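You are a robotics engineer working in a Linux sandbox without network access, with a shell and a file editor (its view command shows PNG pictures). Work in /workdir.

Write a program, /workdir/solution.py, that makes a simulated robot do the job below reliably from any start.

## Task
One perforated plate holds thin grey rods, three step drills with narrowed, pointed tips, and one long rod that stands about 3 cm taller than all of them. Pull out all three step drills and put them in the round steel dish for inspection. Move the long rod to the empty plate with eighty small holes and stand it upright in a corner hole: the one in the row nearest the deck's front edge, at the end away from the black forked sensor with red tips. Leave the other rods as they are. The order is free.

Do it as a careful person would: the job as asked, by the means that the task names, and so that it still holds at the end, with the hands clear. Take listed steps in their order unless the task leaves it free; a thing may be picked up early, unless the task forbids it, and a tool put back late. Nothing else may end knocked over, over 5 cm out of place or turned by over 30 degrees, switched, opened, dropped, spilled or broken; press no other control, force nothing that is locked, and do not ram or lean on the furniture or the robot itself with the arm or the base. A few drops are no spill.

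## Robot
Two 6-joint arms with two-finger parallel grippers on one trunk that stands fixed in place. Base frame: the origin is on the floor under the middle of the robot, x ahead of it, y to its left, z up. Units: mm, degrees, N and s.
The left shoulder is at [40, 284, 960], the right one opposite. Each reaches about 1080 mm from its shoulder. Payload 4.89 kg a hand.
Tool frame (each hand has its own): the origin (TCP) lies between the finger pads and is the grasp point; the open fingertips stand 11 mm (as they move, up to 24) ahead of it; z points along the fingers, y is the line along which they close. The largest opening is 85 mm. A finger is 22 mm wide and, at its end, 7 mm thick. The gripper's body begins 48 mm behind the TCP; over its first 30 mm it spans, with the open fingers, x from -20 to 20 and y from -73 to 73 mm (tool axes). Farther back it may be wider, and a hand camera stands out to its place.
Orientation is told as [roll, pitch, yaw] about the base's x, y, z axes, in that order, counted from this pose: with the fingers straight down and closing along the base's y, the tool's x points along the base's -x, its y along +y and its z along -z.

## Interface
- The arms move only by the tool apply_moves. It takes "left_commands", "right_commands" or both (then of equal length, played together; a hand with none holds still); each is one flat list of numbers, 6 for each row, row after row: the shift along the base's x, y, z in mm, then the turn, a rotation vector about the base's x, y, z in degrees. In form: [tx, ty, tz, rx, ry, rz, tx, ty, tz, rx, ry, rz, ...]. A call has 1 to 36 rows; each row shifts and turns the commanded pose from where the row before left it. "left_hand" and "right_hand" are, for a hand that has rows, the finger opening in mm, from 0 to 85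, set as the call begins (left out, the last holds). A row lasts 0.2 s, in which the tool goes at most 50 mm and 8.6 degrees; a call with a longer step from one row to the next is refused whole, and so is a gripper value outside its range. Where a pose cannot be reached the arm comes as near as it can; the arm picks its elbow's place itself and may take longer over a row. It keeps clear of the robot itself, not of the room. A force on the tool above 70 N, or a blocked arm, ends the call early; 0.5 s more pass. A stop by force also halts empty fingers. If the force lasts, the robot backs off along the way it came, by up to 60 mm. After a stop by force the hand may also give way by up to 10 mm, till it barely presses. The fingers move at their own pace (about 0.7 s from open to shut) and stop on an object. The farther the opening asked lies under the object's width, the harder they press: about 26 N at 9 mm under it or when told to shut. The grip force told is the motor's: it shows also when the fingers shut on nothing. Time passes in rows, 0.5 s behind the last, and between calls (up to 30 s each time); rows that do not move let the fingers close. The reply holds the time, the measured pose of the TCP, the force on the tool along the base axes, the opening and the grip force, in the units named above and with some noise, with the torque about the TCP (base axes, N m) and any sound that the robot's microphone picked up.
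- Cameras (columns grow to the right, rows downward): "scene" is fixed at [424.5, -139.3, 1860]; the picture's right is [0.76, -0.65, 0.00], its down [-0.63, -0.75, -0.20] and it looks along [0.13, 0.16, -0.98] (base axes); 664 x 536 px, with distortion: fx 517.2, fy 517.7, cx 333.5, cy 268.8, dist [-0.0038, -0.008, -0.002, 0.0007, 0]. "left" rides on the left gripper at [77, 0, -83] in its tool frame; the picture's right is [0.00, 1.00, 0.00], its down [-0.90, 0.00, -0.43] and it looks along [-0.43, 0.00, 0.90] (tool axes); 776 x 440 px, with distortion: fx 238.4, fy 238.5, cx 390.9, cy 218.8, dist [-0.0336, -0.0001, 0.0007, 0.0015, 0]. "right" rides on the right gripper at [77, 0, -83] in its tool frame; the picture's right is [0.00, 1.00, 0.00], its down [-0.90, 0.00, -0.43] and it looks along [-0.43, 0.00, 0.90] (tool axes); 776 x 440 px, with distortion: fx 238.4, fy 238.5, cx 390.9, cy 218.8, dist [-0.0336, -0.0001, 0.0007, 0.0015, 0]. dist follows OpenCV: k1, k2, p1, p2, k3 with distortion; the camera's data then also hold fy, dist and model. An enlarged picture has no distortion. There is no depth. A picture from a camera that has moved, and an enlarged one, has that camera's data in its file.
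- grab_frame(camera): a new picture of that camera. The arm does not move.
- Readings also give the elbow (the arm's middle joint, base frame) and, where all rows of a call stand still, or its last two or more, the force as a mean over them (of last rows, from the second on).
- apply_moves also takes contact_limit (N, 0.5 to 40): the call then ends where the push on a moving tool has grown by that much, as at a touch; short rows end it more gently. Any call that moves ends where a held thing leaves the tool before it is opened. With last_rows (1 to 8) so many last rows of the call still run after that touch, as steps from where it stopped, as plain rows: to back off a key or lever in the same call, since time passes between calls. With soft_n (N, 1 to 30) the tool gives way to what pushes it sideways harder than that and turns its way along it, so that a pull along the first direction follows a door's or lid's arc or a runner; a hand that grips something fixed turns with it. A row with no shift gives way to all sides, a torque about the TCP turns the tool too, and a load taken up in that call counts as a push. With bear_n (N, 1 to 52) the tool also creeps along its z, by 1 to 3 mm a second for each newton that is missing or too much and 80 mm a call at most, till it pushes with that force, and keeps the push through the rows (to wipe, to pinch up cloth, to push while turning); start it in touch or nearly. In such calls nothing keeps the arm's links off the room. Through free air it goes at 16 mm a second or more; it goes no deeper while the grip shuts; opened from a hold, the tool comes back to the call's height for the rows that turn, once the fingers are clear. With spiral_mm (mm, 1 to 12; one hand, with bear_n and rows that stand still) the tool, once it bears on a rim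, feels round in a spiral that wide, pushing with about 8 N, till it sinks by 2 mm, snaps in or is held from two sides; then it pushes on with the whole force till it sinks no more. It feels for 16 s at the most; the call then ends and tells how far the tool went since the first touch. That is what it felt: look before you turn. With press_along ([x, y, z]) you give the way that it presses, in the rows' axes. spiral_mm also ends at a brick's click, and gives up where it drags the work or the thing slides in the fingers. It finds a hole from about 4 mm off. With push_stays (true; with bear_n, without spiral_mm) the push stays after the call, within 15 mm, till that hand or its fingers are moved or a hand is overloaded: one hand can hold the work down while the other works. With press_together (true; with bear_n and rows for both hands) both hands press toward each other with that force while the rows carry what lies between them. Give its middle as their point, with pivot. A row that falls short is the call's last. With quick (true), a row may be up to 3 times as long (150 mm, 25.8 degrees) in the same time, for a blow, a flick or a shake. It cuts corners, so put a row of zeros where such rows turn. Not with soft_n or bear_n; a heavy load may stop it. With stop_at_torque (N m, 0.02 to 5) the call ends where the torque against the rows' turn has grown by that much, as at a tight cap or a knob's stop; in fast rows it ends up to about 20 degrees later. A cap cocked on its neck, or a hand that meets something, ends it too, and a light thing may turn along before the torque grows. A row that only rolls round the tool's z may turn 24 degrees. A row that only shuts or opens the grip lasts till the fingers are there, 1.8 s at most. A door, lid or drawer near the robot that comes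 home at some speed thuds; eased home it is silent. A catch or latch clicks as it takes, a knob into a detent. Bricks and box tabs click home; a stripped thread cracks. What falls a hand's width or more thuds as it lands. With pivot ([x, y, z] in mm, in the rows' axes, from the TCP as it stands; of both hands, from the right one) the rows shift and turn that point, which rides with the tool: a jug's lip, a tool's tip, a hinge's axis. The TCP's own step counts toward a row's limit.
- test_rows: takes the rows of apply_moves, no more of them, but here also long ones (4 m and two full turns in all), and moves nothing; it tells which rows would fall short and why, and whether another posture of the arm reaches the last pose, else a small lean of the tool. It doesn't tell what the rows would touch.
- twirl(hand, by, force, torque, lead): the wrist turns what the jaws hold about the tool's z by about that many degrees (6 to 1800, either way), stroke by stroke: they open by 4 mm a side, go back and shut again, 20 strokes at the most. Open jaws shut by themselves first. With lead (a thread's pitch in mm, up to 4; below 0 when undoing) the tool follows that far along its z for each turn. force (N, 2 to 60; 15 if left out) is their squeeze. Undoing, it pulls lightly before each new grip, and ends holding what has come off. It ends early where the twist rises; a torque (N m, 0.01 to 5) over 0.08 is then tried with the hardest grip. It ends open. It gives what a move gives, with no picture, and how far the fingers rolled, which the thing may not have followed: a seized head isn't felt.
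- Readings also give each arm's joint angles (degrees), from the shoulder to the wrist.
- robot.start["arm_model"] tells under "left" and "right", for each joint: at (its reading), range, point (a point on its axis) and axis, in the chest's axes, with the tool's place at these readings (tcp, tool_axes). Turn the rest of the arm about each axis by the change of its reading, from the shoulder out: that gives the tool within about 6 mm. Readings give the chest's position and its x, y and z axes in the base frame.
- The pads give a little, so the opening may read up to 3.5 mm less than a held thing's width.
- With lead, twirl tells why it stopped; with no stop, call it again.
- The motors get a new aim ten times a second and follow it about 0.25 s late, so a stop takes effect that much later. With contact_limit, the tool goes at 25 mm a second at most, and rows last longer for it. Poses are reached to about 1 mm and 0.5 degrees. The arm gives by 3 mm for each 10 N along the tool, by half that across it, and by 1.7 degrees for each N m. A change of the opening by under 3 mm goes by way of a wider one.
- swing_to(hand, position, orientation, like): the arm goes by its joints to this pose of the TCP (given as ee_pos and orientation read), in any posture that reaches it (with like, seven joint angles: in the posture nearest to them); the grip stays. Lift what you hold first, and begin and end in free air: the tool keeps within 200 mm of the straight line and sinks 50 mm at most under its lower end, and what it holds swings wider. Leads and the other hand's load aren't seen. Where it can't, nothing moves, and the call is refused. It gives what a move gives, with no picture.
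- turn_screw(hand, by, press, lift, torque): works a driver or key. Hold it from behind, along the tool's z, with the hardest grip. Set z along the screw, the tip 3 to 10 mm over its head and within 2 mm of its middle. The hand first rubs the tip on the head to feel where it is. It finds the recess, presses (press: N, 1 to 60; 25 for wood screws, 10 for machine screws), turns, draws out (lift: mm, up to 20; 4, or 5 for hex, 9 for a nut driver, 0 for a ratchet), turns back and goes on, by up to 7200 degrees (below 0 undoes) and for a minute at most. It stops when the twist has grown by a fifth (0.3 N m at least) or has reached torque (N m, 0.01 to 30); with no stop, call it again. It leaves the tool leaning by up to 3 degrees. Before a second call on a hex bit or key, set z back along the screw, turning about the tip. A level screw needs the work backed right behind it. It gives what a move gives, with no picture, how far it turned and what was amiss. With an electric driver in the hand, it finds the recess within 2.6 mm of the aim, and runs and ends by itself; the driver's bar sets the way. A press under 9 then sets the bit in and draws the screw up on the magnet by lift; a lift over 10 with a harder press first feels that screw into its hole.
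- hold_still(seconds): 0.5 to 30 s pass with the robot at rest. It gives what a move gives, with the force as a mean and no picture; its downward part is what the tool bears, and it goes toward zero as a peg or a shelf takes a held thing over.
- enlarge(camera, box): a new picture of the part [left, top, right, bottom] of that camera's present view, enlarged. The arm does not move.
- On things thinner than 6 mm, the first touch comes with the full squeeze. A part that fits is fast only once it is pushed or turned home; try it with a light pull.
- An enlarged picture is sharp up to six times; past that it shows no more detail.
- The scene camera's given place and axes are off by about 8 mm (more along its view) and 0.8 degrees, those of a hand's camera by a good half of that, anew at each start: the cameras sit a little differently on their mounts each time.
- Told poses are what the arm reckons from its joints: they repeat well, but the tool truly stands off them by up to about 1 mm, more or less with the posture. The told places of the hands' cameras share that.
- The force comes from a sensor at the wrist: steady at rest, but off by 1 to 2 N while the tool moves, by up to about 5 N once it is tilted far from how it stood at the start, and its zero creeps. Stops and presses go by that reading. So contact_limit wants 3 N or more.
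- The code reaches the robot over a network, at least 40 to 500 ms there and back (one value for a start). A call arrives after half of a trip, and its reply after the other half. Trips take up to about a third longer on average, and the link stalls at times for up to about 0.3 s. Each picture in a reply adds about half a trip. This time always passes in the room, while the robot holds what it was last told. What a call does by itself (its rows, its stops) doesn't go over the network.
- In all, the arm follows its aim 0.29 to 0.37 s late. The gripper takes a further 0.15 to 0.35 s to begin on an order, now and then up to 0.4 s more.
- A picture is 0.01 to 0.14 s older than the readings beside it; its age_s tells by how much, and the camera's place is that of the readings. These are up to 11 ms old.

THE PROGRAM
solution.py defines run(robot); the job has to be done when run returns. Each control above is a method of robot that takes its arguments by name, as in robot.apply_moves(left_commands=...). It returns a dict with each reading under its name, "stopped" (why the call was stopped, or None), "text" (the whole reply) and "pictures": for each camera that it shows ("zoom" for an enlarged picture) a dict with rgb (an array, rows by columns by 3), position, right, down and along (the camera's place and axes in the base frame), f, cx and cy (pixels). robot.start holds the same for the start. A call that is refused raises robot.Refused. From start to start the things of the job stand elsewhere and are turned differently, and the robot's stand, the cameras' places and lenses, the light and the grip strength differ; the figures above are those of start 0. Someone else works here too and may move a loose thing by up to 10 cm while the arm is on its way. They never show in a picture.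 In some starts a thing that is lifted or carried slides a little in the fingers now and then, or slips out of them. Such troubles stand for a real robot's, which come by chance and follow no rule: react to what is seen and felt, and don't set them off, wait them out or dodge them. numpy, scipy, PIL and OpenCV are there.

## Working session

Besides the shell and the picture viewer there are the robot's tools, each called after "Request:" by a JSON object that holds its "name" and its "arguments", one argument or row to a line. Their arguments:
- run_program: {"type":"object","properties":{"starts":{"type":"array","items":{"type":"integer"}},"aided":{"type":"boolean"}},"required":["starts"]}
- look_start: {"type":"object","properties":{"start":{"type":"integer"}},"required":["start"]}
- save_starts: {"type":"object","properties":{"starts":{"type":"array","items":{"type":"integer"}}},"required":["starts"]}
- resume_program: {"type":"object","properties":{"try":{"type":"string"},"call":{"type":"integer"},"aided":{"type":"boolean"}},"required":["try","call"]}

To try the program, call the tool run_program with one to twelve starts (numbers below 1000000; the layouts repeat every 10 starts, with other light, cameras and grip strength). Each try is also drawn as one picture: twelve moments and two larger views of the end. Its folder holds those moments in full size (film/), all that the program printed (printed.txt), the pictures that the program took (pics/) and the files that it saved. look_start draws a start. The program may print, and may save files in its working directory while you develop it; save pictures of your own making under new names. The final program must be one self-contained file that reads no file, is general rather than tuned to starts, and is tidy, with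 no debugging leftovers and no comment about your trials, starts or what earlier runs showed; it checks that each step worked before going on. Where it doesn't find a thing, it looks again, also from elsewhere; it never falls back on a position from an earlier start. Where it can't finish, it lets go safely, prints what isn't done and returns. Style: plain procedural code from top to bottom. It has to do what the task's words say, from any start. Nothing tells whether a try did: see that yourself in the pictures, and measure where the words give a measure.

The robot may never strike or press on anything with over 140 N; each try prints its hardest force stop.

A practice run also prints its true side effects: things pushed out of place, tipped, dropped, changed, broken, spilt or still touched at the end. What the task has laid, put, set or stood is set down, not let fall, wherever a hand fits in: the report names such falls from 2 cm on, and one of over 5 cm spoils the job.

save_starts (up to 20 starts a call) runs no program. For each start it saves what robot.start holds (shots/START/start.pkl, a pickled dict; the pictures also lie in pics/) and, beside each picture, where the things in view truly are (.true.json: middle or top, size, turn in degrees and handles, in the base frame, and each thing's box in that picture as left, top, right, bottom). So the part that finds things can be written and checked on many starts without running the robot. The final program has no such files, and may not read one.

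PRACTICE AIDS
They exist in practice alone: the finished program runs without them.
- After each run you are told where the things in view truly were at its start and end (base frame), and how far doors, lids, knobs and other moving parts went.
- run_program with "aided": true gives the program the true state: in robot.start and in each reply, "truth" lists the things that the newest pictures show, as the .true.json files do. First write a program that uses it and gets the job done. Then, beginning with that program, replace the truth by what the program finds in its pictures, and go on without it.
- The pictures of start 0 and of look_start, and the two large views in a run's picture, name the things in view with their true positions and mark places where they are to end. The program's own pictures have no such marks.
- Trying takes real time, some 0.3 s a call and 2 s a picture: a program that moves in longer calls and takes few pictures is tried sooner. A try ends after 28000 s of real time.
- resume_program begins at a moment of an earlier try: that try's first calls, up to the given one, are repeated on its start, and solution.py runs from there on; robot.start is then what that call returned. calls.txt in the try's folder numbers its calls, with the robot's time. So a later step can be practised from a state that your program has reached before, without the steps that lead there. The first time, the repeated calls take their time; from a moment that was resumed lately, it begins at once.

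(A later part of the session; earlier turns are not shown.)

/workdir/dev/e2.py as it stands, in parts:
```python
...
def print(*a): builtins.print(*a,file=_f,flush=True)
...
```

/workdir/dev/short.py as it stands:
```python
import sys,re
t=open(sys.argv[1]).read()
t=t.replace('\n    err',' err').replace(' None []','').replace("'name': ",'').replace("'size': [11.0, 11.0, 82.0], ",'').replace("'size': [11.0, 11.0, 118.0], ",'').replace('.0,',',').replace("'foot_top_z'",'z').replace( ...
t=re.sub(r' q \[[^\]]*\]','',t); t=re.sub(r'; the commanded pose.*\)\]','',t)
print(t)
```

Request:
{"name": "run_program", "arguments": {
  "starts": [0,1,2,3,4,5,6,7,8,9],
  "aided": true
}}

```text
start 0: the program ran to its end; ended at 149 s after 75 calls; force stops 0; side effects: none; picture: runs/004_start0/film.png
truly, at the start (base frame, mm): step drill middle [958.0, -79.0, 906.0], turned 10.0 degrees; weighing dish middle [420.0, -121.0, 820.0], turned 38.0 degrees; step drill middle [959.0, -10.0, 906.0], turned -90.0 degrees; step drill middle [958.0, -27.0, 906.0], turned -40.0 degrees; long carbide rod middle [958.0, -44.0, 924.0], turned -90.0 degrees; plate D row 1 hole 10 top [614.0, -72.0, 865.0], turned -89.0 degrees; green start button middle [536.0, -385.0, 850.0], slid to -0.0 (shut 0.0, open 4.0); black stop button middle [536.0, -435.0, 850.0], slid to -0.0 (shut 0.0, open 4.0); blue count clear button middle [536.0, -485.0, 850.0], slid to -0.0 (shut 0.0, open 4.0); console emergency stop middle [519.0, -600.0, 935.0], slid to 0.0 (shut 0.0, open 8.0); cell light switch middle [531.0, -556.0, 852.0], turned to 90.0 degrees (shut 0.0, open 90.0); eighty-hole perforated plate middle [674.0, 6.0, 876.0], turned -89.0 degrees; thin carbide rod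 middle [836.0, -76.0, 907.0], turned -117.0 degrees; main switch middle [531.0, -631.0, 852.0], turned to 90.0 degrees (shut 0.0, open 90.0); thin carbide rod middle [836.0, -59.0, 907.0], turned -154.0 degrees; thin carbide rod middle [836.0, -42.0, 907.0], turned 169.0 degrees
truly, at the end (base frame, mm): step drill middle [422.0, -131.0, 822.0], turned -96.0 degrees; weighing dish middle [424.0, -121.0, 820.0], turned 37.0 degrees; step drill middle [424.0, -121.0, 817.0], turned 87.0 degrees; step drill middle [423.0, -111.0, 821.0], turned -92.0 degrees; long carbide rod middle [614.0, -72.0, 924.0], turned -90.0 degrees; plate D row 1 hole 10 top [614.0, -72.0, 865.0], turned -89.0 degrees; console emergency stop middle [519.0, -600.0, 935.0], slid to 0.0 (shut 0.0, open 8.0); green start button middle [536.0, -385.0, 850.0], slid to -0.0 (shut 0.0, open 4.0); eighty-hole perforated plate middle [674.0, 6.0, 876.0], turned -89.0 degrees; cell light switch middle [531.0, -556.0, 852.0], turned to 90.0 degrees (shut 0.0, open 90.0); blue count clear button middle [536.0, -485.0, 850.0], slid to -0.0 (shut 0.0, open 4.0); black stop button middle [536.0, -435.0, 850.0], slid to -0.0 (shut 0.0, open 4.0); thin carbide rod middle [836.0, -76.0, 907.0], turned -117.0 degrees; thin carbide rod middle [836.0, -59.0, 907.0], turned -154.0 degrees; thin carbide rod middle [836.0, -42.0, 907.0], turned 169.0 degrees
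truly, parts that move: green start button slides from 0 (shut) to 4 (open) mm: -0 at the start, -0 to -0 on the way, -0 at the end; black stop button slides from 0 (shut) to 4 (open) mm: -0 at the start, -0 to -0 on the way, -0 at the end; blue count clear button slides from 0 (shut) to 4 (open) mm: -0 at the start, -0 to -0 on the way, -0 at the end; console emergency stop slides from 0 (shut) to 8 (open) mm: 0 at the start, 0 to 0 on the way, 0 at the end; cell light switch turns from 0 (shut) to 90 (open) degrees: 90 at the start, 90 to 90 on the way, 90 at the end; main switch turns from 0 (shut) to 90 (open) degrees: 90 at the start, 90 to 90 on the way, 90 at the end; jaws drawer slides from 0 (shut) to 420 (open) mm: 0 at the start, 0 to 0 on the way, 0 at the end

start 1: the program ran to its end; ended at 146 s after 74 calls; force stops 0; side effects: none; picture: runs/004_start1/film.png
truly, at the start (base frame, mm): step drill middle [958.0, -129.0, 906.0], turned 10.0 degrees; weighing dish middle [419.0, -154.0, 820.0], turned 147.0 degrees; step drill middle [959.0, -60.0, 906.0], turned -90.0 degrees; step drill middle [958.0, -77.0, 906.0], turned -40.0 degrees; long carbide rod middle [958.0, -94.0, 924.0], turned -90.0 degrees; plate D row 1 hole 10 top [614.0, -122.0, 865.0], turned -89.0 degrees; green start button middle [536.0, -435.0, 850.0], slid to -0.0 (shut 0.0, open 4.0); black stop button middle [536.0, -485.0, 850.0], slid to -0.0 (shut 0.0, open 4.0); eighty-hole perforated plate middle [674.0, -44.0, 876.0], turned -89.0 degrees; blue count clear button middle [536.0, -535.0, 850.0], slid to -0.0 (shut 0.0, open 4.0); console emergency stop middle [519.0, -650.0, 935.0], slid to 0.0 (shut 0.0, open 8.0); thin carbide rod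 middle [838.0, 28.0, 907.0], turned -90.0 degrees; cell light switch middle [531.0, -606.0, 852.0], turned to 90.0 degrees (shut 0.0, open 90.0); thin carbide rod middle [838.0, 11.0, 907.0], turned -53.0 degrees; thin carbide rod middle [838.0, -6.0, 907.0], turned -16.0 degrees; thin carbide rod middle [856.0, 28.0, 907.0], turned -90.0 degrees
truly, at the end (base frame, mm): step drill middle [428.0, -164.0, 823.0], turned -91.0 degrees; weighing dish middle [430.0, -153.0, 820.0], turned 150.0 degrees; step drill middle [430.0, -155.0, 816.0], turned 92.0 degrees; step drill middle [428.0, -144.0, 818.0], turned -103.0 degrees; long carbide rod middle [615.0, -122.0, 924.0], turned -90.0 degrees; plate D row 1 hole 10 top [614.0, -122.0, 865.0], turned -89.0 degrees; eighty-hole perforated plate middle [674.0, -44.0, 876.0], turned -89.0 degrees; green start button middle [536.0, -435.0, 850.0], slid to -0.0 (shut 0.0, open 4.0); blue count clear button middle [536.0, -535.0, 850.0], slid to -0.0 (shut 0.0, open 4.0); black stop button middle [536.0, -485.0, 850.0], slid to -0.0 (shut 0.0, open 4.0); cell light switch middle [531.0, -606.0, 852.0], turned to 90.0 degrees (shut 0.0, open 90.0); thin carbide rod middle [836.0, -126.0, 907.0], turned -117.0 degrees; thin carbide rod middle [836.0, -109.0, 907.0], turned -154.0 degrees; thin carbide rod middle [836.0, -92.0, 907.0], turned 169.0 degrees; thin carbide rod middle [837.0, -75.0, 907.0], turned 132.0 degrees
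truly, parts that move: green start button slides from 0 (shut) to 4 (open) mm: -0 at the start, -0 to -0 on the way, -0 at the end; black stop button slides from 0 (shut) to 4 (open) mm: -0 at the start, -0 to -0 on the way, -0 at the end; blue count clear button slides from 0 (shut) to 4 (open) mm: -0 at the start, -0 to -0 on the way, -0 at the end; console emergency stop slides from 0 (shut) to 8 (open) mm: 0 at the start, 0 to 0 on the way, 0 at the end; cell light switch turns from 0 (shut) to 90 (open) degrees: 90 at the start, 90 to 90 on the way, 90 at the end; main switch turns from 0 (shut) to 90 (open) degrees: 90 at the start, 90 to 90 on the way, 90 at the end; jaws drawer slides from 0 (shut) to 420 (open) mm: 0 at the start, 0 to 0 on the way, 0 at the end

start 2: the program ran to its end; ended at 130 s after 74 calls; force stops 0; side effects: none; picture: runs/004_start2/film.png
truly, at the start (base frame, mm): step drill middle [958.0, -28.0, 906.0], turned 10.0 degrees; weighing dish middle [413.0, 189.0, 820.0], turned 85.0 degrees; step drill middle [959.0, 40.0, 906.0], turned -90.0 degrees; step drill middle [958.0, 23.0, 906.0], turned -40.0 degrees; long carbide rod middle [958.0, 6.0, 924.0], turned -90.0 degrees; plate D row 1 hole 10 top [614.0, -22.0, 865.0], turned -89.0 degrees; green start button middle [536.0, -335.0, 850.0], slid to -0.0 (shut 0.0, open 4.0); eighty-hole perforated plate middle [674.0, 56.0, 876.0], turned -89.0 degrees; black stop button middle [536.0, -385.0, 850.0], slid to -0.0 (shut 0.0, open 4.0); blue count clear button middle [536.0, -435.0, 850.0], slid to -0.0 (shut 0.0, open 4.0); thin carbide rod middle [838.0, 128.0, 907.0], turned -90.0 degrees; thin carbide rod middle [836.0, -26.0, 907.0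], turned -117.0 degrees; thin carbide rod middle [838.0, 111.0, 907.0], turned -53.0 degrees; thin carbide rod middle [836.0, -9.0, 907.0], turned -154.0 degrees; thin carbide rod middle [838.0, 94.0, 907.0], turned -16.0 degrees; thin carbide rod middle [838.0, 77.0, 907.0], turned 21.0 degrees
truly, at the end (base frame, mm): step drill middle [416.0, 179.0, 823.0], turned -95.0 degrees; weighing dish middle [418.0, 189.0, 820.0], turned 84.0 degrees; step drill middle [418.0, 188.0, 816.0], turned 85.0 degrees; step drill middle [417.0, 198.0, 822.0], turned -92.0 degrees; long carbide rod middle [615.0, -22.0, 924.0], turned -90.0 degrees; plate D row 1 hole 10 top [614.0, -22.0, 865.0], turned -89.0 degrees; console emergency stop middle [519.0, -550.0, 935.0], slid to 0.0 (shut 0.0, open 8.0); eighty-hole perforated plate middle [674.0, 56.0, 876.0], turned -89.0 degrees; cell light switch middle [532.0, -506.0, 852.0], turned to 90.0 degrees (shut 0.0, open 90.0); main switch middle [532.0, -581.0, 852.0], turned to 90.0 degrees (shut 0.0, open 90.0); blue count clear button middle [536.0, -435.0, 850.0], slid to -0.0 (shut 0.0, open 4.0); jaws drawer middle [452.0, 285.0, 687.0], slid to 0.0 (shut 0.0, open 420.0); black stop button middle [536.0, -385.0, 850.0], slid to -0.0 (shut 0.0, open 4.0); green start button middle [536.0, -335.0, 850.0], slid to -0.0 (shut 0.0, open 4.0)
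truly, parts that move: green start button slides from 0 (shut) to 4 (open) mm: -0 at the start, -0 to -0 on the way, -0 at the end; black stop button slides from 0 (shut) to 4 (open) mm: -0 at the start, -0 to -0 on the way, -0 at the end; blue count clear button slides from 0 (shut) to 4 (open) mm: -0 at the start, -0 to -0 on the way, -0 at the end; console emergency stop slides from 0 (shut) to 8 (open) mm: 0 at the start, 0 to 0 on the way, 0 at the end; cell light switch turns from 0 (shut) to 90 (open) degrees: 90 at the start, 90 to 90 on the way, 90 at the end; main switch turns from 0 (shut) to 90 (open) degrees: 90 at the start, 90 to 90 on the way, 90 at the end; jaws drawer slides from 0 (shut) to 420 (open) mm: 0 at the start, 0 to 0 on the way, 0 at the end

start 3: the program ran to its end; ended at 128 s after 74 calls; force stops 0; side effects: none; picture: runs/004_start3/film.png
truly, at the start (base frame, mm): step drill middle [958.0, -79.0, 906.0], turned 10.0 degrees; weighing dish middle [384.0, 21.0, 820.0], turned 70.0 degrees; step drill middle [959.0, -10.0, 906.0], turned -90.0 degrees; step drill middle [958.0, -27.0, 906.0], turned -40.0 degrees; long carbide rod middle [958.0, -44.0, 924.0], turned -90.0 degrees; plate D row 1 hole 10 top [614.0, -72.0, 865.0], turned -89.0 degrees; green start button middle [536.0, -385.0, 850.0], slid to -0.0 (shut 0.0, open 4.0); eighty-hole perforated plate middle [674.0, 6.0, 876.0], turned -89.0 degrees; black stop button middle [536.0, -435.0, 850.0], slid to -0.0 (shut 0.0, open 4.0); blue count clear button middle [536.0, -485.0, 850.0], slid to -0.0 (shut 0.0, open 4.0); thin carbide rod middle [838.0, 78.0, 907.0], turned -90.0 degrees; thin carbide rod middle [838.0, 61.0, 907.0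], turned -53.0 degrees; thin carbide rod middle [838.0, 44.0, 907.0], turned -16.0 degrees; thin carbide rod middle [856.0, 78.0, 907.0], turned -90.0 degrees; console emergency stop middle [519.0, -600.0, 935.0], slid to 0.0 (shut 0.0, open 8.0); thin carbide rod middle [838.0, 27.0, 907.0], turned 21.0 degrees
truly, at the end (base frame, mm): step drill middle [388.0, 9.0, 822.0], turned -92.0 degrees; weighing dish middle [390.0, 21.0, 820.0], turned 72.0 degrees; step drill middle [390.0, 19.0, 816.0], turned 89.0 degrees; step drill middle [390.0, 29.0, 820.0], turned -89.0 degrees; long carbide rod middle [614.0, -73.0, 924.0], turned -90.0 degrees; plate D row 1 hole 10 top [614.0, -72.0, 865.0], turned -89.0 degrees; console emergency stop middle [519.0, -600.0, 935.0], slid to 0.0 (shut 0.0, open 8.0); eighty-hole perforated plate middle [674.0, 6.0, 876.0], turned -89.0 degrees; cell light switch middle [531.0, -556.0, 852.0], turned to 90.0 degrees (shut 0.0, open 90.0); blue count clear button middle [536.0, -485.0, 850.0], slid to -0.0 (shut 0.0, open 4.0); black stop button middle [536.0, -435.0, 850.0], slid to -0.0 (shut 0.0, open 4.0); green start button middle [536.0, -385.0, 850.0], slid to -0.0 (shut 0.0, open 4.0); jaws drawer middle [452.0, 235.0, 687.0], slid to 0.0 (shut 0.0, open 420.0)
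truly, parts that move: green start button slides from 0 (shut) to 4 (open) mm: -0 at the start, -0 to -0 on the way, -0 at the end; black stop button slides from 0 (shut) to 4 (open) mm: -0 at the start, -0 to -0 on the way, -0 at the end; blue count clear button slides from 0 (shut) to 4 (open) mm: -0 at the start, -0 to -0 on the way, -0 at the end; console emergency stop slides from 0 (shut) to 8 (open) mm: 0 at the start, 0 to 0 on the way, 0 at the end; cell light switch turns from 0 (shut) to 90 (open) degrees: 90 at the start, 90 to 90 on the way, 90 at the end; main switch turns from 0 (shut) to 90 (open) degrees: 90 at the start, 90 to 90 on the way, 90 at the end; jaws drawer slides from 0 (shut) to 420 (open) mm: 0 at the start, 0 to 0 on the way, 0 at the end

start 4: the program ran to its end; ended at 134 s after 80 calls; force stops 0; side effects: none; picture: runs/004_start4/film.png
truly, at the start (base frame, mm): step drill middle [958.0, -79.0, 906.0], turned 10.0 degrees; weighing dish middle [311.0, -33.0, 820.0], turned -21.0 degrees; step drill middle [959.0, -10.0, 906.0], turned -90.0 degrees; step drill middle [958.0, -27.0, 906.0], turned -40.0 degrees; long carbide rod middle [958.0, -44.0, 924.0], turned -90.0 degrees; plate D row 1 hole 10 top [614.0, -72.0, 865.0], turned -89.0 degrees; eighty-hole perforated plate middle [674.0, 6.0, 876.0], turned -89.0 degrees; green start button middle [536.0, -385.0, 850.0], slid to -0.0 (shut 0.0, open 4.0); black stop button middle [536.0, -435.0, 850.0], slid to -0.0 (shut 0.0, open 4.0); blue count clear button middle [536.0, -485.0, 850.0], slid to -0.0 (shut 0.0, open 4.0); thin carbide rod middle [838.0, 78.0, 907.0], turned -90.0 degrees; thin carbide rod middle [838.0, 61.0, 907.0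], turned -53.0 degrees; thin carbide rod middle [838.0, 44.0, 907.0], turned -16.0 degrees; thin carbide rod middle [838.0, 27.0, 907.0], turned 21.0 degrees; thin carbide rod middle [856.0, 78.0, 907.0], turned -90.0 degrees; thin carbide rod middle [837.0, 9.0, 907.0], turned 58.0 degrees
truly, at the end (base frame, mm): step drill middle [321.0, -39.0, 819.0], turned -99.0 degrees; weighing dish middle [319.0, -28.0, 820.0], turned -26.0 degrees; step drill middle [319.0, -29.0, 815.0], turned 83.0 degrees; step drill middle [318.0, -20.0, 822.0], turned -94.0 degrees; long carbide rod middle [613.0, -73.0, 924.0], turned -89.0 degrees; plate D row 1 hole 10 top [614.0, -72.0, 865.0], turned -89.0 degrees; console emergency stop middle [519.0, -600.0, 935.0], slid to 0.0 (shut 0.0, open 8.0); cell light switch middle [531.0, -556.0, 852.0], turned to 90.0 degrees (shut 0.0, open 90.0); blue count clear button middle [536.0, -485.0, 850.0], slid to -0.0 (shut 0.0, open 4.0); black stop button middle [536.0, -435.0, 850.0], slid to -0.0 (shut 0.0, open 4.0); main switch middle [531.0, -631.0, 852.0], turned to 90.0 degrees (shut 0.0, open 90.0); green start button middle [536.0, -385.0, 850.0], slid to -0.0 (shut 0.0, open 4.0); eighty-hole perforated plate middle [674.0, 6.0, 876.0], turned -89.0 degrees
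truly, parts that move: green start button slides from 0 (shut) to 4 (open) mm: -0 at the start, -0 to -0 on the way, -0 at the end; black stop button slides from 0 (shut) to 4 (open) mm: -0 at the start, -0 to -0 on the way, -0 at the end; blue count clear button slides from 0 (shut) to 4 (open) mm: -0 at the start, -0 to -0 on the way, -0 at the end; console emergency stop slides from 0 (shut) to 8 (open) mm: 0 at the start, 0 to 0 on the way, 0 at the end; cell light switch turns from 0 (shut) to 90 (open) degrees: 90 at the start, 90 to 90 on the way, 90 at the end; main switch turns from 0 (shut) to 90 (open) degrees: 90 at the start, 90 to 90 on the way, 90 at the end; jaws drawer slides from 0 (shut) to 420 (open) mm: 0 at the start, 0 to 0 on the way, 0 at the end; collets drawer slides from 0 (shut) to 420 (open) mm: 0 at the start, 0 to 0 on the way, 0 at the end

start 5: the program crashed; ended at 41 s after 29 calls; force stops 0; side effects: none; picture: runs/004_start5/film.png
truly, at the start (base frame, mm): step drill middle [958.0, -129.0, 906.0], turned 10.0 degrees; weighing dish middle [311.0, -28.0, 820.0], turned -73.0 degrees; step drill middle [959.0, -60.0, 906.0], turned -90.0 degrees; step drill middle [958.0, -77.0, 906.0], turned -40.0 degrees; long carbide rod middle [958.0, -94.0, 924.0], turned -90.0 degrees; plate D row 1 hole 10 top [614.0, -122.0, 865.0], turned -89.0 degrees; green start button middle [536.0, -435.0, 850.0], slid to -0.0 (shut 0.0, open 4.0); eighty-hole perforated plate middle [674.0, -44.0, 876.0], turned -89.0 degrees; thin carbide rod middle [838.0, 28.0, 907.0], turned -90.0 degrees; black stop button middle [536.0, -485.0, 850.0], slid to -0.0 (shut 0.0, open 4.0); thin carbide rod middle [838.0, 11.0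, 907.0], turned -53.0 degrees; thin carbide rod middle [856.0, 28.0, 907.0], turned -90.0 degrees; thin carbide rod middle [838.0, -6.0, 907.0], turned -16.0 degrees; thin carbide rod middle [838.0, -23.0, 907.0], turned 21.0 degrees; cranked gripper jaw middle [823.0, 248.0, 806.0], turned -90.0 degrees; thin carbide rod middle [836.0, -126.0, 907.0], turned -117.0 degrees
truly, at the end (base frame, mm): step drill middle [958.0, -129.0, 906.0], turned 10.0 degrees; weighing dish middle [311.0, -28.0, 820.0], turned -73.0 degrees; step drill middle [420.0, 7.0, 806.0], turned 101.0 degrees; step drill middle [958.0, -77.0, 906.0], turned -40.0 degrees; long carbide rod middle [958.0, -94.0, 924.0], turned -90.0 degrees; plate D row 1 hole 10 top [614.0, -122.0, 865.0], turned -89.0 degrees; console emergency stop middle [519.0, -650.0, 935.0], slid to 0.0 (shut 0.0, open 8.0); blue count clear button middle [536.0, -535.0, 850.0], slid to -0.0 (shut 0.0, open 4.0); black stop button middle [536.0, -485.0, 850.0], slid to -0.0 (shut 0.0, open 4.0); cell light switch middle [531.0, -606.0, 852.0], turned to 90.0 degrees (shut 0.0, open 90.0); green start button middle [536.0, -435.0, 850.0], slid to -0.0 (shut 0.0, open 4.0); main switch middle [531.0, -681.0, 852.0], turned to 90.0 degrees (shut 0.0, open 90.0); eighty-hole perforated plate middle [674.0, -44.0, 876.0], turned -89.0 degrees; jaws drawer middle [452.0, 185.0, 687.0], slid to 0.0 (shut 0.0, open 420.0)
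truly, parts that move: green start button slides from 0 (shut) to 4 (open) mm: -0 at the start, -0 to -0 on the way, -0 at the end; black stop button slides from 0 (shut) to 4 (open) mm: -0 at the start, -0 to -0 on the way, -0 at the end; console emergency stop slides from 0 (shut) to 8 (open) mm: 0 at the start, 0 to 0 on the way, 0 at the end; blue count clear button slides from 0 (shut) to 4 (open) mm: -0 at the start, -0 to -0 on the way, -0 at the end; cell light switch turns from 0 (shut) to 90 (open) degrees: 90 at the start, 90 to 90 on the way, 90 at the end; main switch turns from 0 (shut) to 90 (open) degrees: 90 at the start, 90 to 90 on the way, 90 at the end; jaws drawer slides from 0 (shut) to 420 (open) mm: 0 at the start, 0 to 0 on the way, 0 at the end
LOST
Traceback (most recent call last):
  File "solution.py", line 66, in run
    try: job(robot)
         ~~~^^^^^^^
  File "solution.py", line 114, in job
    grip(d,914,-73 if k<2 else -65,70 if k<2 else 65,18)
    ~~~~^^^^^^^^^^^^^^^^^^^^^^^^^^^^^^^^^^^^^^^^^^^^^^^^
  File "solution.py", line 83, in grip
    move(robot,'left',[g[0],g[1],1030],yaw,tilt,gap=24)
    ~~~~^^^^^^^^^^^^^^^^^^^^^^^^^^^^^^^^^^^^^^^^^^^^^^^
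  File "solution.py", line 27, in move
    r=note(robot.apply_moves(**{hand+'_commands':np.ravel(rows[k:k+36]).tolist()},**kw),tag,hand)
           ~~~~~~~~~~~~~~~~~^^^^^^^^^^^^^^^^^^^^^^^^^^^^^^^^^^^^^^^^^^^^^^^^^^^^^^^^^^^
Refused: row 1 steps farther than a row can; nothing moved

start 6: the program ran to its end; ended at 139 s after 74 calls; force stops 0; side effects: none; picture: runs/004_start6/film.png
truly, at the start (base frame, mm): step drill middle [958.0, -29.0, 906.0], turned 10.0 degrees; weighing dish middle [348.0, 370.0, 820.0], turned -174.0 degrees; step drill middle [959.0, 40.0, 906.0], turned -90.0 degrees; step drill middle [958.0, 23.0, 906.0], turned -40.0 degrees; long carbide rod middle [958.0, 6.0, 924.0], turned -90.0 degrees; plate D row 1 hole 10 top [614.0, -22.0, 865.0], turned -89.0 degrees; green start button middle [536.0, -335.0, 850.0], slid to -0.0 (shut 0.0, open 4.0); black stop button middle [536.0, -385.0, 850.0], slid to -0.0 (shut 0.0, open 4.0); blue count clear button middle [536.0, -435.0, 850.0], slid to -0.0 (shut 0.0, open 4.0); thin carbide rod middle [838.0, 128.0, 907.0], turned -90.0 degrees; cranked gripper jaw middle [823.0, 348.0, 806.0], turned -90.0 degrees; thin carbide rod middle [838.0, 111.0, 907.0], turned -53.0 degrees; console emergency stop middle [519.0, -550.0, 935.0], slid to 0.0 (shut 0.0, open 8.0); thin carbide rod middle [856.0, 128.0, 907.0], turned -90.0 degrees; eighty-hole perforated plate middle [674.0, 56.0, 876.0], turned -89.0 degrees; thin carbide rod middle [838.0, 94.0, 907.0], turned -16.0 degrees
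truly, at the end (base frame, mm): step drill middle [369.0, 354.0, 828.0], turned 24.0 degrees; weighing dish middle [360.0, 366.0, 820.0], turned -176.0 degrees; step drill middle [363.0, 365.0, 815.0], turned -103.0 degrees; step drill middle [354.0, 352.0, 823.0], turned -92.0 degrees; long carbide rod middle [615.0, -22.0, 924.0], turned -89.0 degrees; plate D row 1 hole 10 top [615.0, -22.0, 865.0], turned -89.0 degrees; console emergency stop middle [519.0, -550.0, 935.0], slid to 0.0 (shut 0.0, open 8.0); cell light switch middle [531.0, -506.0, 852.0], turned to 90.0 degrees (shut 0.0, open 90.0); main switch middle [531.0, -581.0, 852.0], turned to 90.0 degrees (shut 0.0, open 90.0); blue count clear button middle [536.0, -435.0, 850.0], slid to -0.0 (shut 0.0, open 4.0); black stop button middle [536.0, -385.0, 850.0], slid to -0.0 (shut 0.0, open 4.0); green start button middle [536.0, -335.0, 850.0], slid to -0.0 (shut 0.0, open 4.0); jaws drawer middle [452.0, 285.0, 687.0], slid to 0.0 (shut 0.0, open 420.0)
truly, parts that move: green start button slides from 0 (shut) to 4 (open) mm: -0 at the start, -0 to -0 on the way, -0 at the end; black stop button slides from 0 (shut) to 4 (open) mm: -0 at the start, -0 to -0 on the way, -0 at the end; blue count clear button slides from 0 (shut) to 4 (open) mm: -0 at the start, -0 to -0 on the way, -0 at the end; console emergency stop slides from 0 (shut) to 8 (open) mm: 0 at the start, 0 to 0 on the way, 0 at the end; cell light switch turns from 0 (shut) to 90 (open) degrees: 90 at the start, 90 to 90 on the way, 90 at the end; main switch turns from 0 (shut) to 90 (open) degrees: 90 at the start, 90 to 90 on the way, 90 at the end; jaws drawer slides from 0 (shut) to 420 (open) mm: 0 at the start, 0 to 0 on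 the way, 0 at the end

start 7: the program ran to its end; ended at 126 s after 76 calls; force stops 3, the hardest at 91 N; side effects: none; picture: runs/004_start7/film.png
truly, at the start (base frame, mm): step drill middle [958.0, -79.0, 906.0], turned 10.0 degrees; weighing dish middle [463.0, 22.0, 820.0], turned 36.0 degrees; step drill middle [959.0, -10.0, 906.0], turned -90.0 degrees; step drill middle [958.0, -27.0, 906.0], turned -40.0 degrees; long carbide rod middle [958.0, -44.0, 924.0], turned -90.0 degrees; plate D row 1 hole 10 top [614.0, -72.0, 865.0], turned -89.0 degrees; green start button middle [536.0, -385.0, 850.0], slid to -0.0 (shut 0.0, open 4.0); black stop button middle [536.0, -435.0, 850.0], slid to -0.0 (shut 0.0, open 4.0); eighty-hole perforated plate middle [674.0, 6.0, 876.0], turned -89.0 degrees; blue count clear button middle [536.0, -485.0, 850.0], slid to -0.0 (shut 0.0, open 4.0); console emergency stop middle [519.0, -600.0, 935.0], slid to 0.0 (shut 0.0, open 8.0); thin carbide rod middle [836.0, -76.0, 907.0], turned -117.0 degrees; thin carbide rod middle [838.0, 78.0, 907.0], turned -90.0 degrees; thin carbide rod middle [838.0, 61.0, 907.0], turned -53.0 degrees; thin carbide rod middle [836.0, -59.0, 907.0], turned -154.0 degrees; thin carbide rod middle [838.0, 44.0, 907.0], turned -16.0 degrees
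truly, at the end (base frame, mm): step drill middle [957.0, -79.0, 906.0], turned 10.0 degrees; weighing dish middle [467.0, 22.0, 820.0], turned 36.0 degrees; step drill middle [467.0, 21.0, 816.0], turned 105.0 degrees; step drill middle [472.0, 32.0, 819.0], turned -5.0 degrees; long carbide rod middle [958.0, -44.0, 924.0], turned -91.0 degrees; plate D row 1 hole 10 top [614.0, -72.0, 865.0], turned -89.0 degrees; eighty-hole perforated plate middle [674.0, 6.0, 876.0], turned -89.0 degrees; console emergency stop middle [519.0, -600.0, 935.0], slid to 0.0 (shut 0.0, open 8.0); cell light switch middle [531.0, -556.0, 852.0], turned to 90.0 degrees (shut 0.0, open 90.0); blue count clear button middle [536.0, -485.0, 850.0], slid to -0.0 (shut 0.0, open 4.0); black stop button middle [536.0, -435.0, 850.0], slid to -0.0 (shut 0.0, open 4.0); main switch middle [531.0, -631.0, 852.0], turned to 90.0 degrees (shut 0.0, open 90.0); green start button middle [536.0, -385.0, 850.0], slid to -0.0 (shut 0.0, open 4.0); thin carbide rod middle [837.0, -8.0, 907.0], turned 95.0 degrees; thin carbide rod middle [837.0, 10.0, 907.0], turned 58.0 degrees; thin carbide rod middle [837.0, -25.0, 907.0], turned 132.0 degrees
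truly, parts that move: green start button slides from 0 (shut) to 4 (open) mm: -0 at the start, -0 to -0 on the way, -0 at the end; black stop button slides from 0 (shut) to 4 (open) mm: -0 at the start, -0 to -0 on the way, -0 at the end; blue count clear button slides from 0 (shut) to 4 (open) mm: -0 at the start, -0 to -0 on the way, -0 at the end; console emergency stop slides from 0 (shut) to 8 (open) mm: 0 at the start, 0 to 0 on the way, 0 at the end; cell light switch turns from 0 (shut) to 90 (open) degrees: 90 at the start, 90 to 90 on the way, 90 at the end; main switch turns from 0 (shut) to 90 (open) degrees: 90 at the start, 90 to 90 on the way, 90 at the end; jaws drawer slides from 0 (shut) to 420 (open) mm: 0 at the start, 0 to 0 on the way, 0 at the end
LOST

start 8: the program ran to its end; ended at 133 s after 75 calls; force stops 0; side effects: none; picture: runs/004_start8/film.png
truly, at the start (base frame, mm): step drill middle [958.0, -129.0, 906.0], turned 10.0 degrees; weighing dish middle [357.0, -157.0, 820.0], turned -70.0 degrees; step drill middle [959.0, -60.0, 906.0], turned -90.0 degrees; step drill middle [958.0, -77.0, 906.0], turned -40.0 degrees; long carbide rod middle [958.0, -94.0, 924.0], turned -90.0 degrees; plate D row 1 hole 10 top [614.0, -122.0, 865.0], turned -89.0 degrees; green start button middle [536.0, -435.0, 850.0], slid to -0.0 (shut 0.0, open 4.0); eighty-hole perforated plate middle [674.0, -44.0, 876.0], turned -89.0 degrees; black stop button middle [536.0, -485.0, 850.0], slid to -0.0 (shut 0.0, open 4.0); thin carbide rod middle [838.0, 28.0, 907.0], turned -90.0 degrees; thin carbide rod middle [838.0, 11.0, 907.0], turned -53.0 degrees; blue count clear button middle [536.0, -535.0, 850.0],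 slid to -0.0 (shut 0.0, open 4.0); thin carbide rod middle [838.0, -6.0, 907.0], turned -16.0 degrees; thin carbide rod middle [856.0, 28.0, 907.0], turned -90.0 degrees; thin carbide rod middle [838.0, -23.0, 907.0], turned 21.0 degrees; thin carbide rod middle [836.0, -126.0, 907.0], turned -117.0 degrees
truly, at the end (base frame, mm): step drill middle [366.0, -168.0, 823.0], turned -93.0 degrees; weighing dish middle [366.0, -158.0, 820.0], turned -72.0 degrees; step drill middle [366.0, -159.0, 816.0], turned 86.0 degrees; step drill middle [366.0, -148.0, 822.0], turned -95.0 degrees; long carbide rod middle [614.0, -122.0, 924.0], turned -90.0 degrees; plate D row 1 hole 10 top [614.0, -122.0, 865.0], turned -89.0 degrees; console emergency stop middle [519.0, -650.0, 935.0], slid to 0.0 (shut 0.0, open 8.0); blue count clear button middle [536.0, -535.0, 850.0], slid to -0.0 (shut 0.0, open 4.0); black stop button middle [536.0, -485.0, 850.0], slid to -0.0 (shut 0.0, open 4.0); cell light switch middle [531.0, -606.0, 852.0], turned to 90.0 degrees (shut 0.0, open 90.0); green start button middle [536.0, -435.0, 850.0], slid to -0.0 (shut 0.0, open 4.0); main switch middle [531.0, -681.0, 852.0], turned to 90.0 degrees (shut 0.0, open 90.0); eighty-hole perforated plate middle [674.0, -44.0, 876.0], turned -89.0 degrees
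truly, parts that move: green start button slides from 0 (shut) to 4 (open) mm: -0 at the start, -0 to -0 on the way, -0 at the end; black stop button slides from 0 (shut) to 4 (open) mm: -0 at the start, -0 to -0 on the way, -0 at the end; blue count clear button slides from 0 (shut) to 4 (open) mm: -0 at the start, -0 to -0 on the way, -0 at the end; console emergency stop slides from 0 (shut) to 8 (open) mm: 0 at the start, 0 to 0 on the way, 0 at the end; cell light switch turns from 0 (shut) to 90 (open) degrees: 90 at the start, 90 to 90 on the way, 90 at the end; main switch turns from 0 (shut) to 90 (open) degrees: 90 at the start, 90 to 90 on the way, 90 at the end; jaws drawer slides from 0 (shut) to 420 (open) mm: 0 at the start, 0 to 0 on the way, 0 at the end; narrow cupboard door turns from 0 (shut) to 100 (open) degrees: 0 at the start, 0 to 0 on the way, 0 at the end

start 9: the program ran to its end; ended at 148 s after 75 calls; force stops 0; side effects: none; picture: runs/004_start9/film.png
truly, at the start (base frame, mm): step drill middle [958.0, -29.0, 906.0], turned 10.0 degrees; weighing dish middle [332.0, 2.0, 820.0], turned -34.0 degrees; step drill middle [959.0, 40.0, 906.0], turned -90.0 degrees; step drill middle [958.0, 23.0, 906.0], turned -40.0 degrees; long carbide rod middle [958.0, 6.0, 924.0], turned -90.0 degrees; plate D row 1 hole 10 top [614.0, -22.0, 865.0], turned -89.0 degrees; eighty-hole perforated plate middle [674.0, 56.0, 876.0], turned -89.0 degrees; green start button middle [536.0, -335.0, 850.0], slid to -0.0 (shut 0.0, open 4.0); black stop button middle [536.0, -385.0, 850.0], slid to -0.0 (shut 0.0, open 4.0); thin carbide rod middle [838.0, 128.0, 907.0], turned -90.0 degrees; blue count clear button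 middle [536.0, -435.0, 850.0], slid to -0.0 (shut 0.0, open 4.0); thin carbide rod middle [838.0, 111.0, 907.0], turned -53.0 degrees; thin carbide rod middle [838.0, 94.0, 907.0], turned -16.0 degrees; thin carbide rod middle [838.0, 77.0, 907.0], turned 21.0 degrees; thin carbide rod middle [837.0, 59.0, 907.0], turned 58.0 degrees; thin carbide rod middle [856.0, 128.0, 907.0], turned -90.0 degrees
truly, at the end (base frame, mm): step drill middle [337.0, -9.0, 824.0], turned -92.0 degrees; weighing dish middle [339.0, 2.0, 820.0], turned -32.0 degrees; step drill middle [339.0, -1.0, 816.0], turned 90.0 degrees; step drill middle [338.0, 10.0, 819.0], turned -96.0 degrees; long carbide rod middle [613.0, -24.0, 924.0], turned -90.0 degrees; plate D row 1 hole 10 top [613.0, -24.0, 865.0], turned -89.0 degrees; console emergency stop middle [519.0, -550.0, 935.0], slid to 0.0 (shut 0.0, open 8.0); cell light switch middle [531.0, -506.0, 852.0], turned to 90.0 degrees (shut 0.0, open 90.0); main switch middle [531.0, -581.0, 852.0], turned to 90.0 degrees (shut 0.0, open 90.0); blue count clear button middle [536.0, -435.0, 850.0], slid to -0.0 (shut 0.0, open 4.0); black stop button middle [536.0, -385.0, 850.0], slid to -0.0 (shut 0.0, open 4.0); eighty-hole perforated plate middle [673.0, 55.0, 876.0], turned -89.0 degrees; green start button middle [536.0, -335.0, 850.0], slid to -0.0 (shut 0.0, open 4.0)
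truly, parts that move: green start button slides from 0 (shut) to 4 (open) mm: -0 at the start, -0 to -0 on the way, -0 at the end; black stop button slides from 0 (shut) to 4 (open) mm: -0 at the start, -0 to -0 on the way, -0 at the end; blue count clear button slides from 0 (shut) to 4 (open) mm: -0 at the start, -0 to -0 on the way, -0 at the end; console emergency stop slides from 0 (shut) to 8 (open) mm: 0 at the start, 0 to 0 on the way, 0 at the end; cell light switch turns from 0 (shut) to 90 (open) degrees: 90 at the start, 90 to 90 on the way, 90 at the end; main switch turns from 0 (shut) to 90 (open) degrees: 90 at the start, 90 to 90 on the way, 90 at the end; jaws drawer slides from 0 (shut) to 420 (open) mm: 0 at the start, 0 to 0 on the way, 0 at the end; collets drawer slides from 0 (shut) to 420 (open) mm: 0 at the start, 0 to 0 on the way, 0 at the end
```

```bash
cd /workdir; cat > dev/held.py <<'E'
import sys,re
for f in sys.argv[1:]:
    t=open(f+'/log.txt').read().replace('\n    err',' err')
    print('==',f); last=None; out=''
    for l in t.split('\n'):
        m=re.match(r'(\w+) t ([\d.]+) .*gap ([\d.-]+) ([\d.]+) .*near (\w+) \[(.*?)\] tilt (\d+)',l)
        if not m: continue
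        if float(m[4])>5:
            v=[round(float(a)) for a in m[6].split()]
            if m[1]=='close': out+=f'\n  {m[5]} F{m[4]}:'; last=None
            if m[1]=='lay': continue
            if last is None or max(abs(a-b) for a,b in zip(v,last))>1: out+=f' {m[1]}@{m[2]} g{m[3]} {v} t{m[7]};'; last=v
    print(out[1:].replace('\n',' |'))
E
python3 dev/held.py runs/004_start?; python3 dev/short.py runs/004_start5/log.txt | tail -4 | cut -c1-500;  python3 dev/short.py runs/004_start7/log.txt | grep -n -i -B1 'above\|blocked\|70 N\|over' | cut -c1-400 | head -12; python3 dev/short.py runs/004_start0/log.txt | grep -B1 -A9 '^spiral' | cut -c1-420 | sed -n '1,2p;9,11p'
```

```text
== runs/004_start0
  step F25.5: close@33.2 g10.8 [-8, 0, 20] t0; |  step F25.8: close@65.9 g10.8 [-8, 0, 22] t0; |  long F25.6: close@97.9 g10.8 [-9, 0, 15] t0; |  step F25.4: close@127.9 g10.8 [-7, 1, 21] t0;
== runs/004_start1
  step F21.9: close@33.8 g10.8 [-7, 0, 21] t0; move@40.9 g10.8 [-9, 0, 20] t31; |  step F21.2: close@67.3 g10.8 [-8, 0, 21] t1; move@74.2 g10.8 [-10, 0, 20] t29; |  long F22.1: close@98.9 g10.8 [-11, 0, 15] t0; |  step F21.2: close@124.5 g10.8 [-7, 1, 20] t0; move@131.6 g10.8 [-9, 0, 20] t25;
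== runs/004_start2
  step F40.5: close@29.1 g10.8 [-7, 0, 20] t0; |  step F39.8: close@59.0 g10.8 [-7, 1, 20] t0; |  long F39.7: close@87.7 g10.8 [-10, 1, 15] t0; |  step F39.7: close@111.0 g10.8 [-8, 1, 22] t0; move@120.6 g10.8 [-6, 0, 21] t85;
== runs/004_start3
  step F30.8: close@29.0 g10.8 [-8, 1, 20] t0; move@38.7 g10.8 [-8, -1, 20] t90; |  step F30.7: close@58.2 g10.8 [-8, 0, 20] t0; |  long F30.8: close@86.7 g10.8 [-10, 0, 15] t0; |  step F30.9: close@109.3 g10.8 [-7, 1, 21] t0;
== runs/004_start4
  step F30.0: close@26.9 g10.8 [-8, 0, 20] t0; pull@28.9 g7.2 [-38, 0, 31] t0; |  step F29.8: close@36.1 g10.8 [-7, 0, 20] t0; move@42.4 g10.8 [-10, 0, 20] t30; |  step F29.7: close@64.6 g10.8 [-8, 0, 20] t0; |  long F30.1: close@91.6 g10.8 [-10, 0, 15] t0; move@98.9 g10.8 [-12, 0, 16] t0; |  step F29.9: close@116.4 g10.8 [-7, 0, 22] t0; pull@118.4 g10.8 [-25, 0, 28] t0; move@122.6 g10.8 [-21, 0, 34] t2; move@128.0 g10.8 [-21, 0, 32] t67;
== runs/004_start5
  step F25.7: close@29.2 g10.8 [-8, 0, 21] t0; move@39.4 g0.0 [-35, 34, 219] t90;
== runs/004_start6
  step F27.0: close@33.1 g10.8 [-8, 0, 21] t0; move@40.0 g10.8 [-10, 0, 20] t30; |  step F26.9: close@63.2 g10.8 [-8, 0, 21] t0; |  long F26.7: close@93.5 g10.8 [-10, 0, 15] t0; |  step F27.1: close@119.1 g10.8 [-8, 0, 20] t0;
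== runs/004_start7
  step F27.7: close@27.6 g10.9 [-7, 0, 21] t0; move@33.9 g10.9 [-9, -1, 20] t29; |  step F28.1: close@56.2 g10.9 [-7, 0, 20] t0; move@62.6 g10.9 [-10, -1, 20] t31; move@65.8 g10.9 [-13, -1, 20] t87; |  long F28.4: close@84.8 g10.9 [-10, -1, 16] t0; pull@86.7 g10.9 [-27, 0, 25] t0; pull@88.6 g0.0 [-103, 0, 65] t0; move@91.2 g0.0 [-267, 84, -22] t106; move@94.3 g0.0 [72, 69, 345] t106;
== runs/004_start8
  step F26.7: close@29.0 g10.8 [-8, 1, 21] t0; move@38.7 g10.8 [-9, -1, 21] t90; |  step F26.5: close@58.7 g10.8 [-8, 0, 21] t0; |  long F27.1: close@87.4 g10.8 [-10, 0, 15] t0; |  step F26.8: close@114.1 g10.8 [-7, 1, 21] t0; move@125.5 g10.8 [-8, -1, 20] t85;
== runs/004_start9
  step F40.7: close@32.4 g10.9 [-8, 0, 20] t0; |  step F40.4: close@64.5 g10.9 [-7, 0, 20] t0; |  long F41.3: close@95.9 g10.9 [-9, 0, 16] t0; |  step F40.3: close@127.3 g10.9 [-8, 0, 21] t0;
move t 36.0 [700.4, 176.1, 1000.5] [0, 40.1, 49.8] F [2.7, -1.2, 0.5] T [0.23, 0.24, -0.3] gap 10.8 25.8 err near step [-8.7  0.1 20.8] tilt 30 dish [[311, -28, 820.0]] err [0.4 0.1 0.5] [-0.1  0.1 -0.2]
move t 39.4 [311.5, -27.6, 999.8] [0.1, -20.1, 0.2] F [0, 0.2, -0.2] T [-0.03, 0.01, 0.0] gap 0.0 20.1 None [(heard, thud)] err near step [-35.4  33.8 219.4] tilt 90 dish [[311, -28, 820.0]] err [ 0.5  0.4 -0.2] [ 0.1 -0.1  0.2]
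move t 40.8 [311.6, -27.9, 1000.1] [0, -19.9, 0.3] F [-0.1, -0.2, -0.3] T [0.03, -0.03, 0.02] gap 0.0 20.6 stopped in row 1 (left hand): the held thing left the tool err near step [-36.   34.3 219.5] tilt 90 dish [[311, -28, 820.0]] err [-338.4 -227.9  -79.9] [ 26.2 -45.1 -55.7]

insert t 110.9 [611.2, -63.1, 963.6] [-0.3, 62.1, 114.7] F [3.6, 1.9, -2.3] T [-0.51, 0.21, -0.64] gap 10.8 25.7 stopped in row 12 (left hand): the force on the tool changed by as much as was asked err near long [-8.4  0.3 15.4] tilt 0 dish [[423, -120, 820.0]] err [-1.1  0.9 26.9] [-0.  -0.2 -0. ]
spiral t 116.6 [609.8, -63.5, 938.9] [-0.5, 62.1, 114.6] F [4.3, 2.1, -2.0] T [-0.48, 0.24, -0.64] gap 10.8 25.6 stopped in row 5 (left hand): it sank and bears again, or is held from two sides err near long [-8.9  0.8 15. ] tilt 0 dish [[423, -120, 820.0]]
stopped in row 5 (left hand): it sank and bears again, or is held from two sides; the commanded pose is now the measured one
move t 118.4 [609.8, -63.5, 938.9] [-0.5, 62.1, 114.6] F [4, 2.1, -2.5] T [-0.46, 0.26, -0.67] gap 30.0 0.1 err near long [-8.7 -0.1 15.3] tilt 0 dish [[423, -120, 820.0]] err [0. 0. 0.] [ 0.  -0.3  0. ]
move t 120.0 [609.5, -63, 1038.5] [1, 61.8, 115.9] F [3.6, 2.7, -3.0] T [-0.57, 0.2, -0.66] gap 30.0 0.1 err near long [-96.2  -1.2  63. ] tilt 0 dish [[423, -120, 820.0]] err [-0.3  0.5 -0.4] [-0.   0.5  0. ]
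```

```bash
cd /workdir; python3 dev/short.py runs/004_start7/log.txt | awk '$3>84' | sed -e 's/dish.*//; s/T \[[^]]*\]//' | cut -c1-330; python3 dev/short.py runs/004_start4/log.txt | awk '$3>116 && $3<129' | sed -e 's/dish.*//; s/T \[[^]]*\]//' | cut -c1-330
```

```text
close t 84.8 [954.6, -35.8, 940.4] [0.5, 62.2, 115.5] F [-3.2, 0.4, 3.7]  gap 10.9 28.4 err near long [-10.2  -0.6  15.9] tilt 0 
pull t 86.7 [953.6, -35.9, 974.6] [-0.2, 61.8, 114.9] F [-3.1, 0.1, -0.9]  gap 10.9 27.6 err near long [-27.   -0.5  24.9] tilt 0 
pull t 88.6 [954.6, -36.4, 1045.1] [-0.2, 61.8, 114.8] F [-2.8, 0.3, 1.0]  gap 0.0 22.2 stopped in row 4 (left hand): the held thing left the tool err near long [-102.8    0.3   64.6] tilt 0 
move t 91.2 [609.2, -64.3, 1044.9] [-0.5, 62, 114.8] F [-2.7, -0.2, 0.7]  gap 0.0 22.6 err near step [-267.1   84.4  -21.9] tilt 106 
move t 94.3 [650.4, 200.2, 1080.7] [0.3, 30.1, 60.2] F [-2.8, 0.2, 0.0]  gap 0.0 22.1 err near step [ 72.5  68.9 344.9] tilt 106 
move t 97.5 [950.5, -63.9, 1029.5] [0.2, 64.6, 115.1] F [-3.3, -0.3, 1.1]  gap 24.1 0.1 err near long [-101.7  -15.3   31.8] tilt 0 
move t 99.6 [950.7, -63.5, 987.9] [-12.2, 65.1, 103.4] F [-3.5, -0.2, 6.2]  gap 25.2 0.0 stopped in row 8 (left hand): the force on the tool passed its limit at 91 N (the readings are from after the stop) err near long [-65.6  -9.4  12.6] tilt 1 
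close t 100.8 [954.2, -61.4, 989.5] [-8.5, 66.3, 106.8] F [-2.6, 0.5, 4.4]  gap 0.0 0.1 stopped in row 3 (left hand): the force on the tool passed its limit at 81 N (the readings are from after the stop) err near long [-66.5  -5.   12.4] tilt 3 
pull t 102.7 [950, -62.9, 988.5] [-5.5, 66, 109.7] F [2.4, -2, 55.2]  gap 7.6 2.9 None [(stops so far, 2, the hardest at 91 N)] err near long [-65.3 -10.8  12.9] tilt 3 
back t 103.8 [951.9, -63, 989.2] [-3, 64.9, 112.1] F [-3.4, 0.4, 6.5]  gap 6.4 0.0 stopped in row 3 (left hand): the force on the tool changed by as much as was asked err near long [-65.9 -10.2  13.7] tilt 2 
move t 105.8 [951.6, -63.1, 989.4] [0.7, 65.1, 115.5] F [-3.4, -0.2, 4.6]  gap 24.4 0.1 None [(stops so far, 2, the hardest at 91 N)] err near long [-65.8 -16.8  13.3] tilt 3 
back t 106.9 [951.7, -63.5, 989.4] [0.4, 65, 115.7] F [-3.4, 0.2, 2.4]  gap 24.4 0.0 stopped in row 3 (left hand): the force on the tool changed by as much as was asked err near long [-65.9 -16.9  13.2] tilt 3 
close t 108.1 [951.2, -62.5, 988.4] [-10.5, 65.6, 104.8] F [-3.9, 1, 4.7]  gap 11.2 0.4 stopped in row 3 (left hand): the force on the tool passed its limit at 81 N (the readings are from after the stop) err near long [-65.8  -8.4  12.5] tilt 2 
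pull t 110.0 [948.7, -63.4, 988.3] [-5.6, 65.8, 109.7] F [-2.2, -0.2, 56.1]  gap 11.5 1.1 None [(stops so far, 3, the hardest at 91 N)] err near long [-65.5 -12.6  12.4] tilt 3 
pull t 111.1 [953.7, -65.4, 993.3] [6, 64.2, 120.7] F [-3.6, 0.2, 1.0]  gap 10.9 0.0 None [(stops so far, 3, the hardest at 91 N)] err near long [-68.8 -16.6  15.1] tilt 0 
move t 113.8 [700.4, 225.3, 1000.6] [0.1, 40.1, 50.5] F [-4.1, 0.8, -0.3]  gap 10.9 0.0 None [(stops so far, 3, the hardest at 91 N)] err near step [108.8  52.1 329.2] tilt 106 
move t 117.0 [467.3, 22.8, 999.4] [0.4, -20.2, 0.1] F [1.2, -0.3, -0.4]  gap 10.9 0.2 None [(stops so far, 3, the hardest at 91 N)] err near step [ 57.9   7.  171. ] tilt 106 
move t 118.3 [455.4, 7.8, 896.9] [-0.1, -20, -0.2] F [0.4, -0.5, 0.2]  gap 10.9 0.0 None [(stops so far, 3, the hardest at 91 N)] err near step [16.8 12.4 80. ] tilt 87 
move t 119.3 [456.2, 8.1, 882.0] [-0.1, -19.9, -0.2] F [0.9, -0.6, -0.3]  gap 10.9 0.1 None [(stops so far, 3, the hardest at 91 N)] err near step [12.3 12.1 65.7] tilt 87 
lay t 122.2 [456.3, 7.7, 847.5] [-0.1, -19.9, 0.3] F [0.9, -0.5, 0.6]  gap 10.9 0.1 stopped in row 12 (left hand): the force on the tool changed by as much as was asked err near step [ 0.6 12.3 33.3] tilt 87 
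move t 123.7 [456.5, 8.3, 848.2] [0.3, -20.1, -0.2] F [0.7, -0.4, -0.5]  gap 19.9 0.1 None [(stops so far, 3, the hardest at 91 N)] err near step [ 1.2 12.6 33.9] tilt 87 
move t 125.4 [455.6, 7.9, 1017.8] [-0.2, -19.8, -0.1] F [0.7, -0.3, -0.4]  gap 19.9 0.1 None [(stops so far, 3, the hardest at 91 N)] err near step [ 52.   24.8 192.5] tilt 106 
close t 116.4 [951.1, -63.8, 921.2] [0.3, 65.1, 115.3] F [-2.5, 1.8, -2.5]  gap 10.8 29.9 err near step [-6.8  0.1 21.5] tilt 0 
pull t 118.4 [951.8, -64.3, 958.1] [0.3, 65.1, 115.4] F [-2.4, 2.1, -3.2]  gap 10.8 29.9 err near step [-24.6   0.1  28. ] tilt 0 
pull t 119.9 [950.7, -65, 1026.9] [0.1, 64.7, 115.1] F [-2.1, 1.5, -3.6]  gap 10.8 29.6 err near step [-24.1   0.2  28.4] tilt 0 
move t 122.6 [700.1, 226, 999.4] [0.1, 40.3, 50.0] F [0, 2.1, -0.2]  gap 10.8 30.1 err near step [-20.6  -0.1  34.2] tilt 2 
move t 125.8 [315.4, -34.4, 1000.4] [0.2, -19.9, -0.1] F [-0.4, 0, -2.1]  gap 10.8 29.5 err near step [-20.1  -0.7  34.3] tilt 62 
move t 127.0 [305.7, -46, 897.0] [-0.3, -20.5, 0.0] F [-0.8, -0.2, -1.4]  gap 10.8 30.3 err near step [-20.6   0.2  34.4] tilt 63 
move t 128.0 [305.8, -46, 882.2] [0.1, -20, -0.1] F [-0.6, 0.1, 0.4]  gap 10.8 30.2 err near step [-21.4  -0.   32.5] tilt 67 
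```

```bash
cd /workdir; cat > dev/ld.py <<'E'
import pickle, numpy as np, cv2
def load(run): return pickle.load(open(f'/workdir/runs/{run}/log.pkl','rb'))
def sheet(ims,cols,out='/tmp/m.png',maxw=1500):
    ims=[cv2.cvtColor(np.clip(i,0,255).astype(np.uint8),cv2.COLOR_GRAY2RGB) if i.ndim==2 else np.clip(i,0,255).astype(np.uint8) for i in ims]
    h=max(i.shape[0] for i in ims); w=max(i.shape[1] for i in ims)
    W=np.zeros((h*((len(ims)+cols-1)//cols),w*cols,3),np.uint8)
    for k,i in enumerate(ims): W[h*(k//cols):h*(k//cols)+i.shape[0],w*(k%cols):w*(k%cols)+i.shape[1]]=i
    if W.shape[1]>maxw: W=cv2.resize(W,None,fx=maxw/W.shape[1],fy=maxw/W.shape[1],interpolation=cv2.INTER_AREA)
    cv2.imwrite(out,W[...,::-1])
E
cd dev; python3 -c "
from ld import *
L=load('004_start4'); M=load('004_start5')
g=lambda L,t,n:[e['pic']['rgb'][:443] for e in L if e['tag']==t and e['name']==n]
sheet([g(L,'held','left')[0],g(L,'held','left')[2],g(L,'dish','left')[2],g(L,'hover','left')[0],g(L,'hover','right')[0],g(M,'survey','left')[0],g(M,'lost','left')[0],g(M,'lost','right')[0],g(L,'dishend','left')[0]],3)
"
```

```text
(no output)
```

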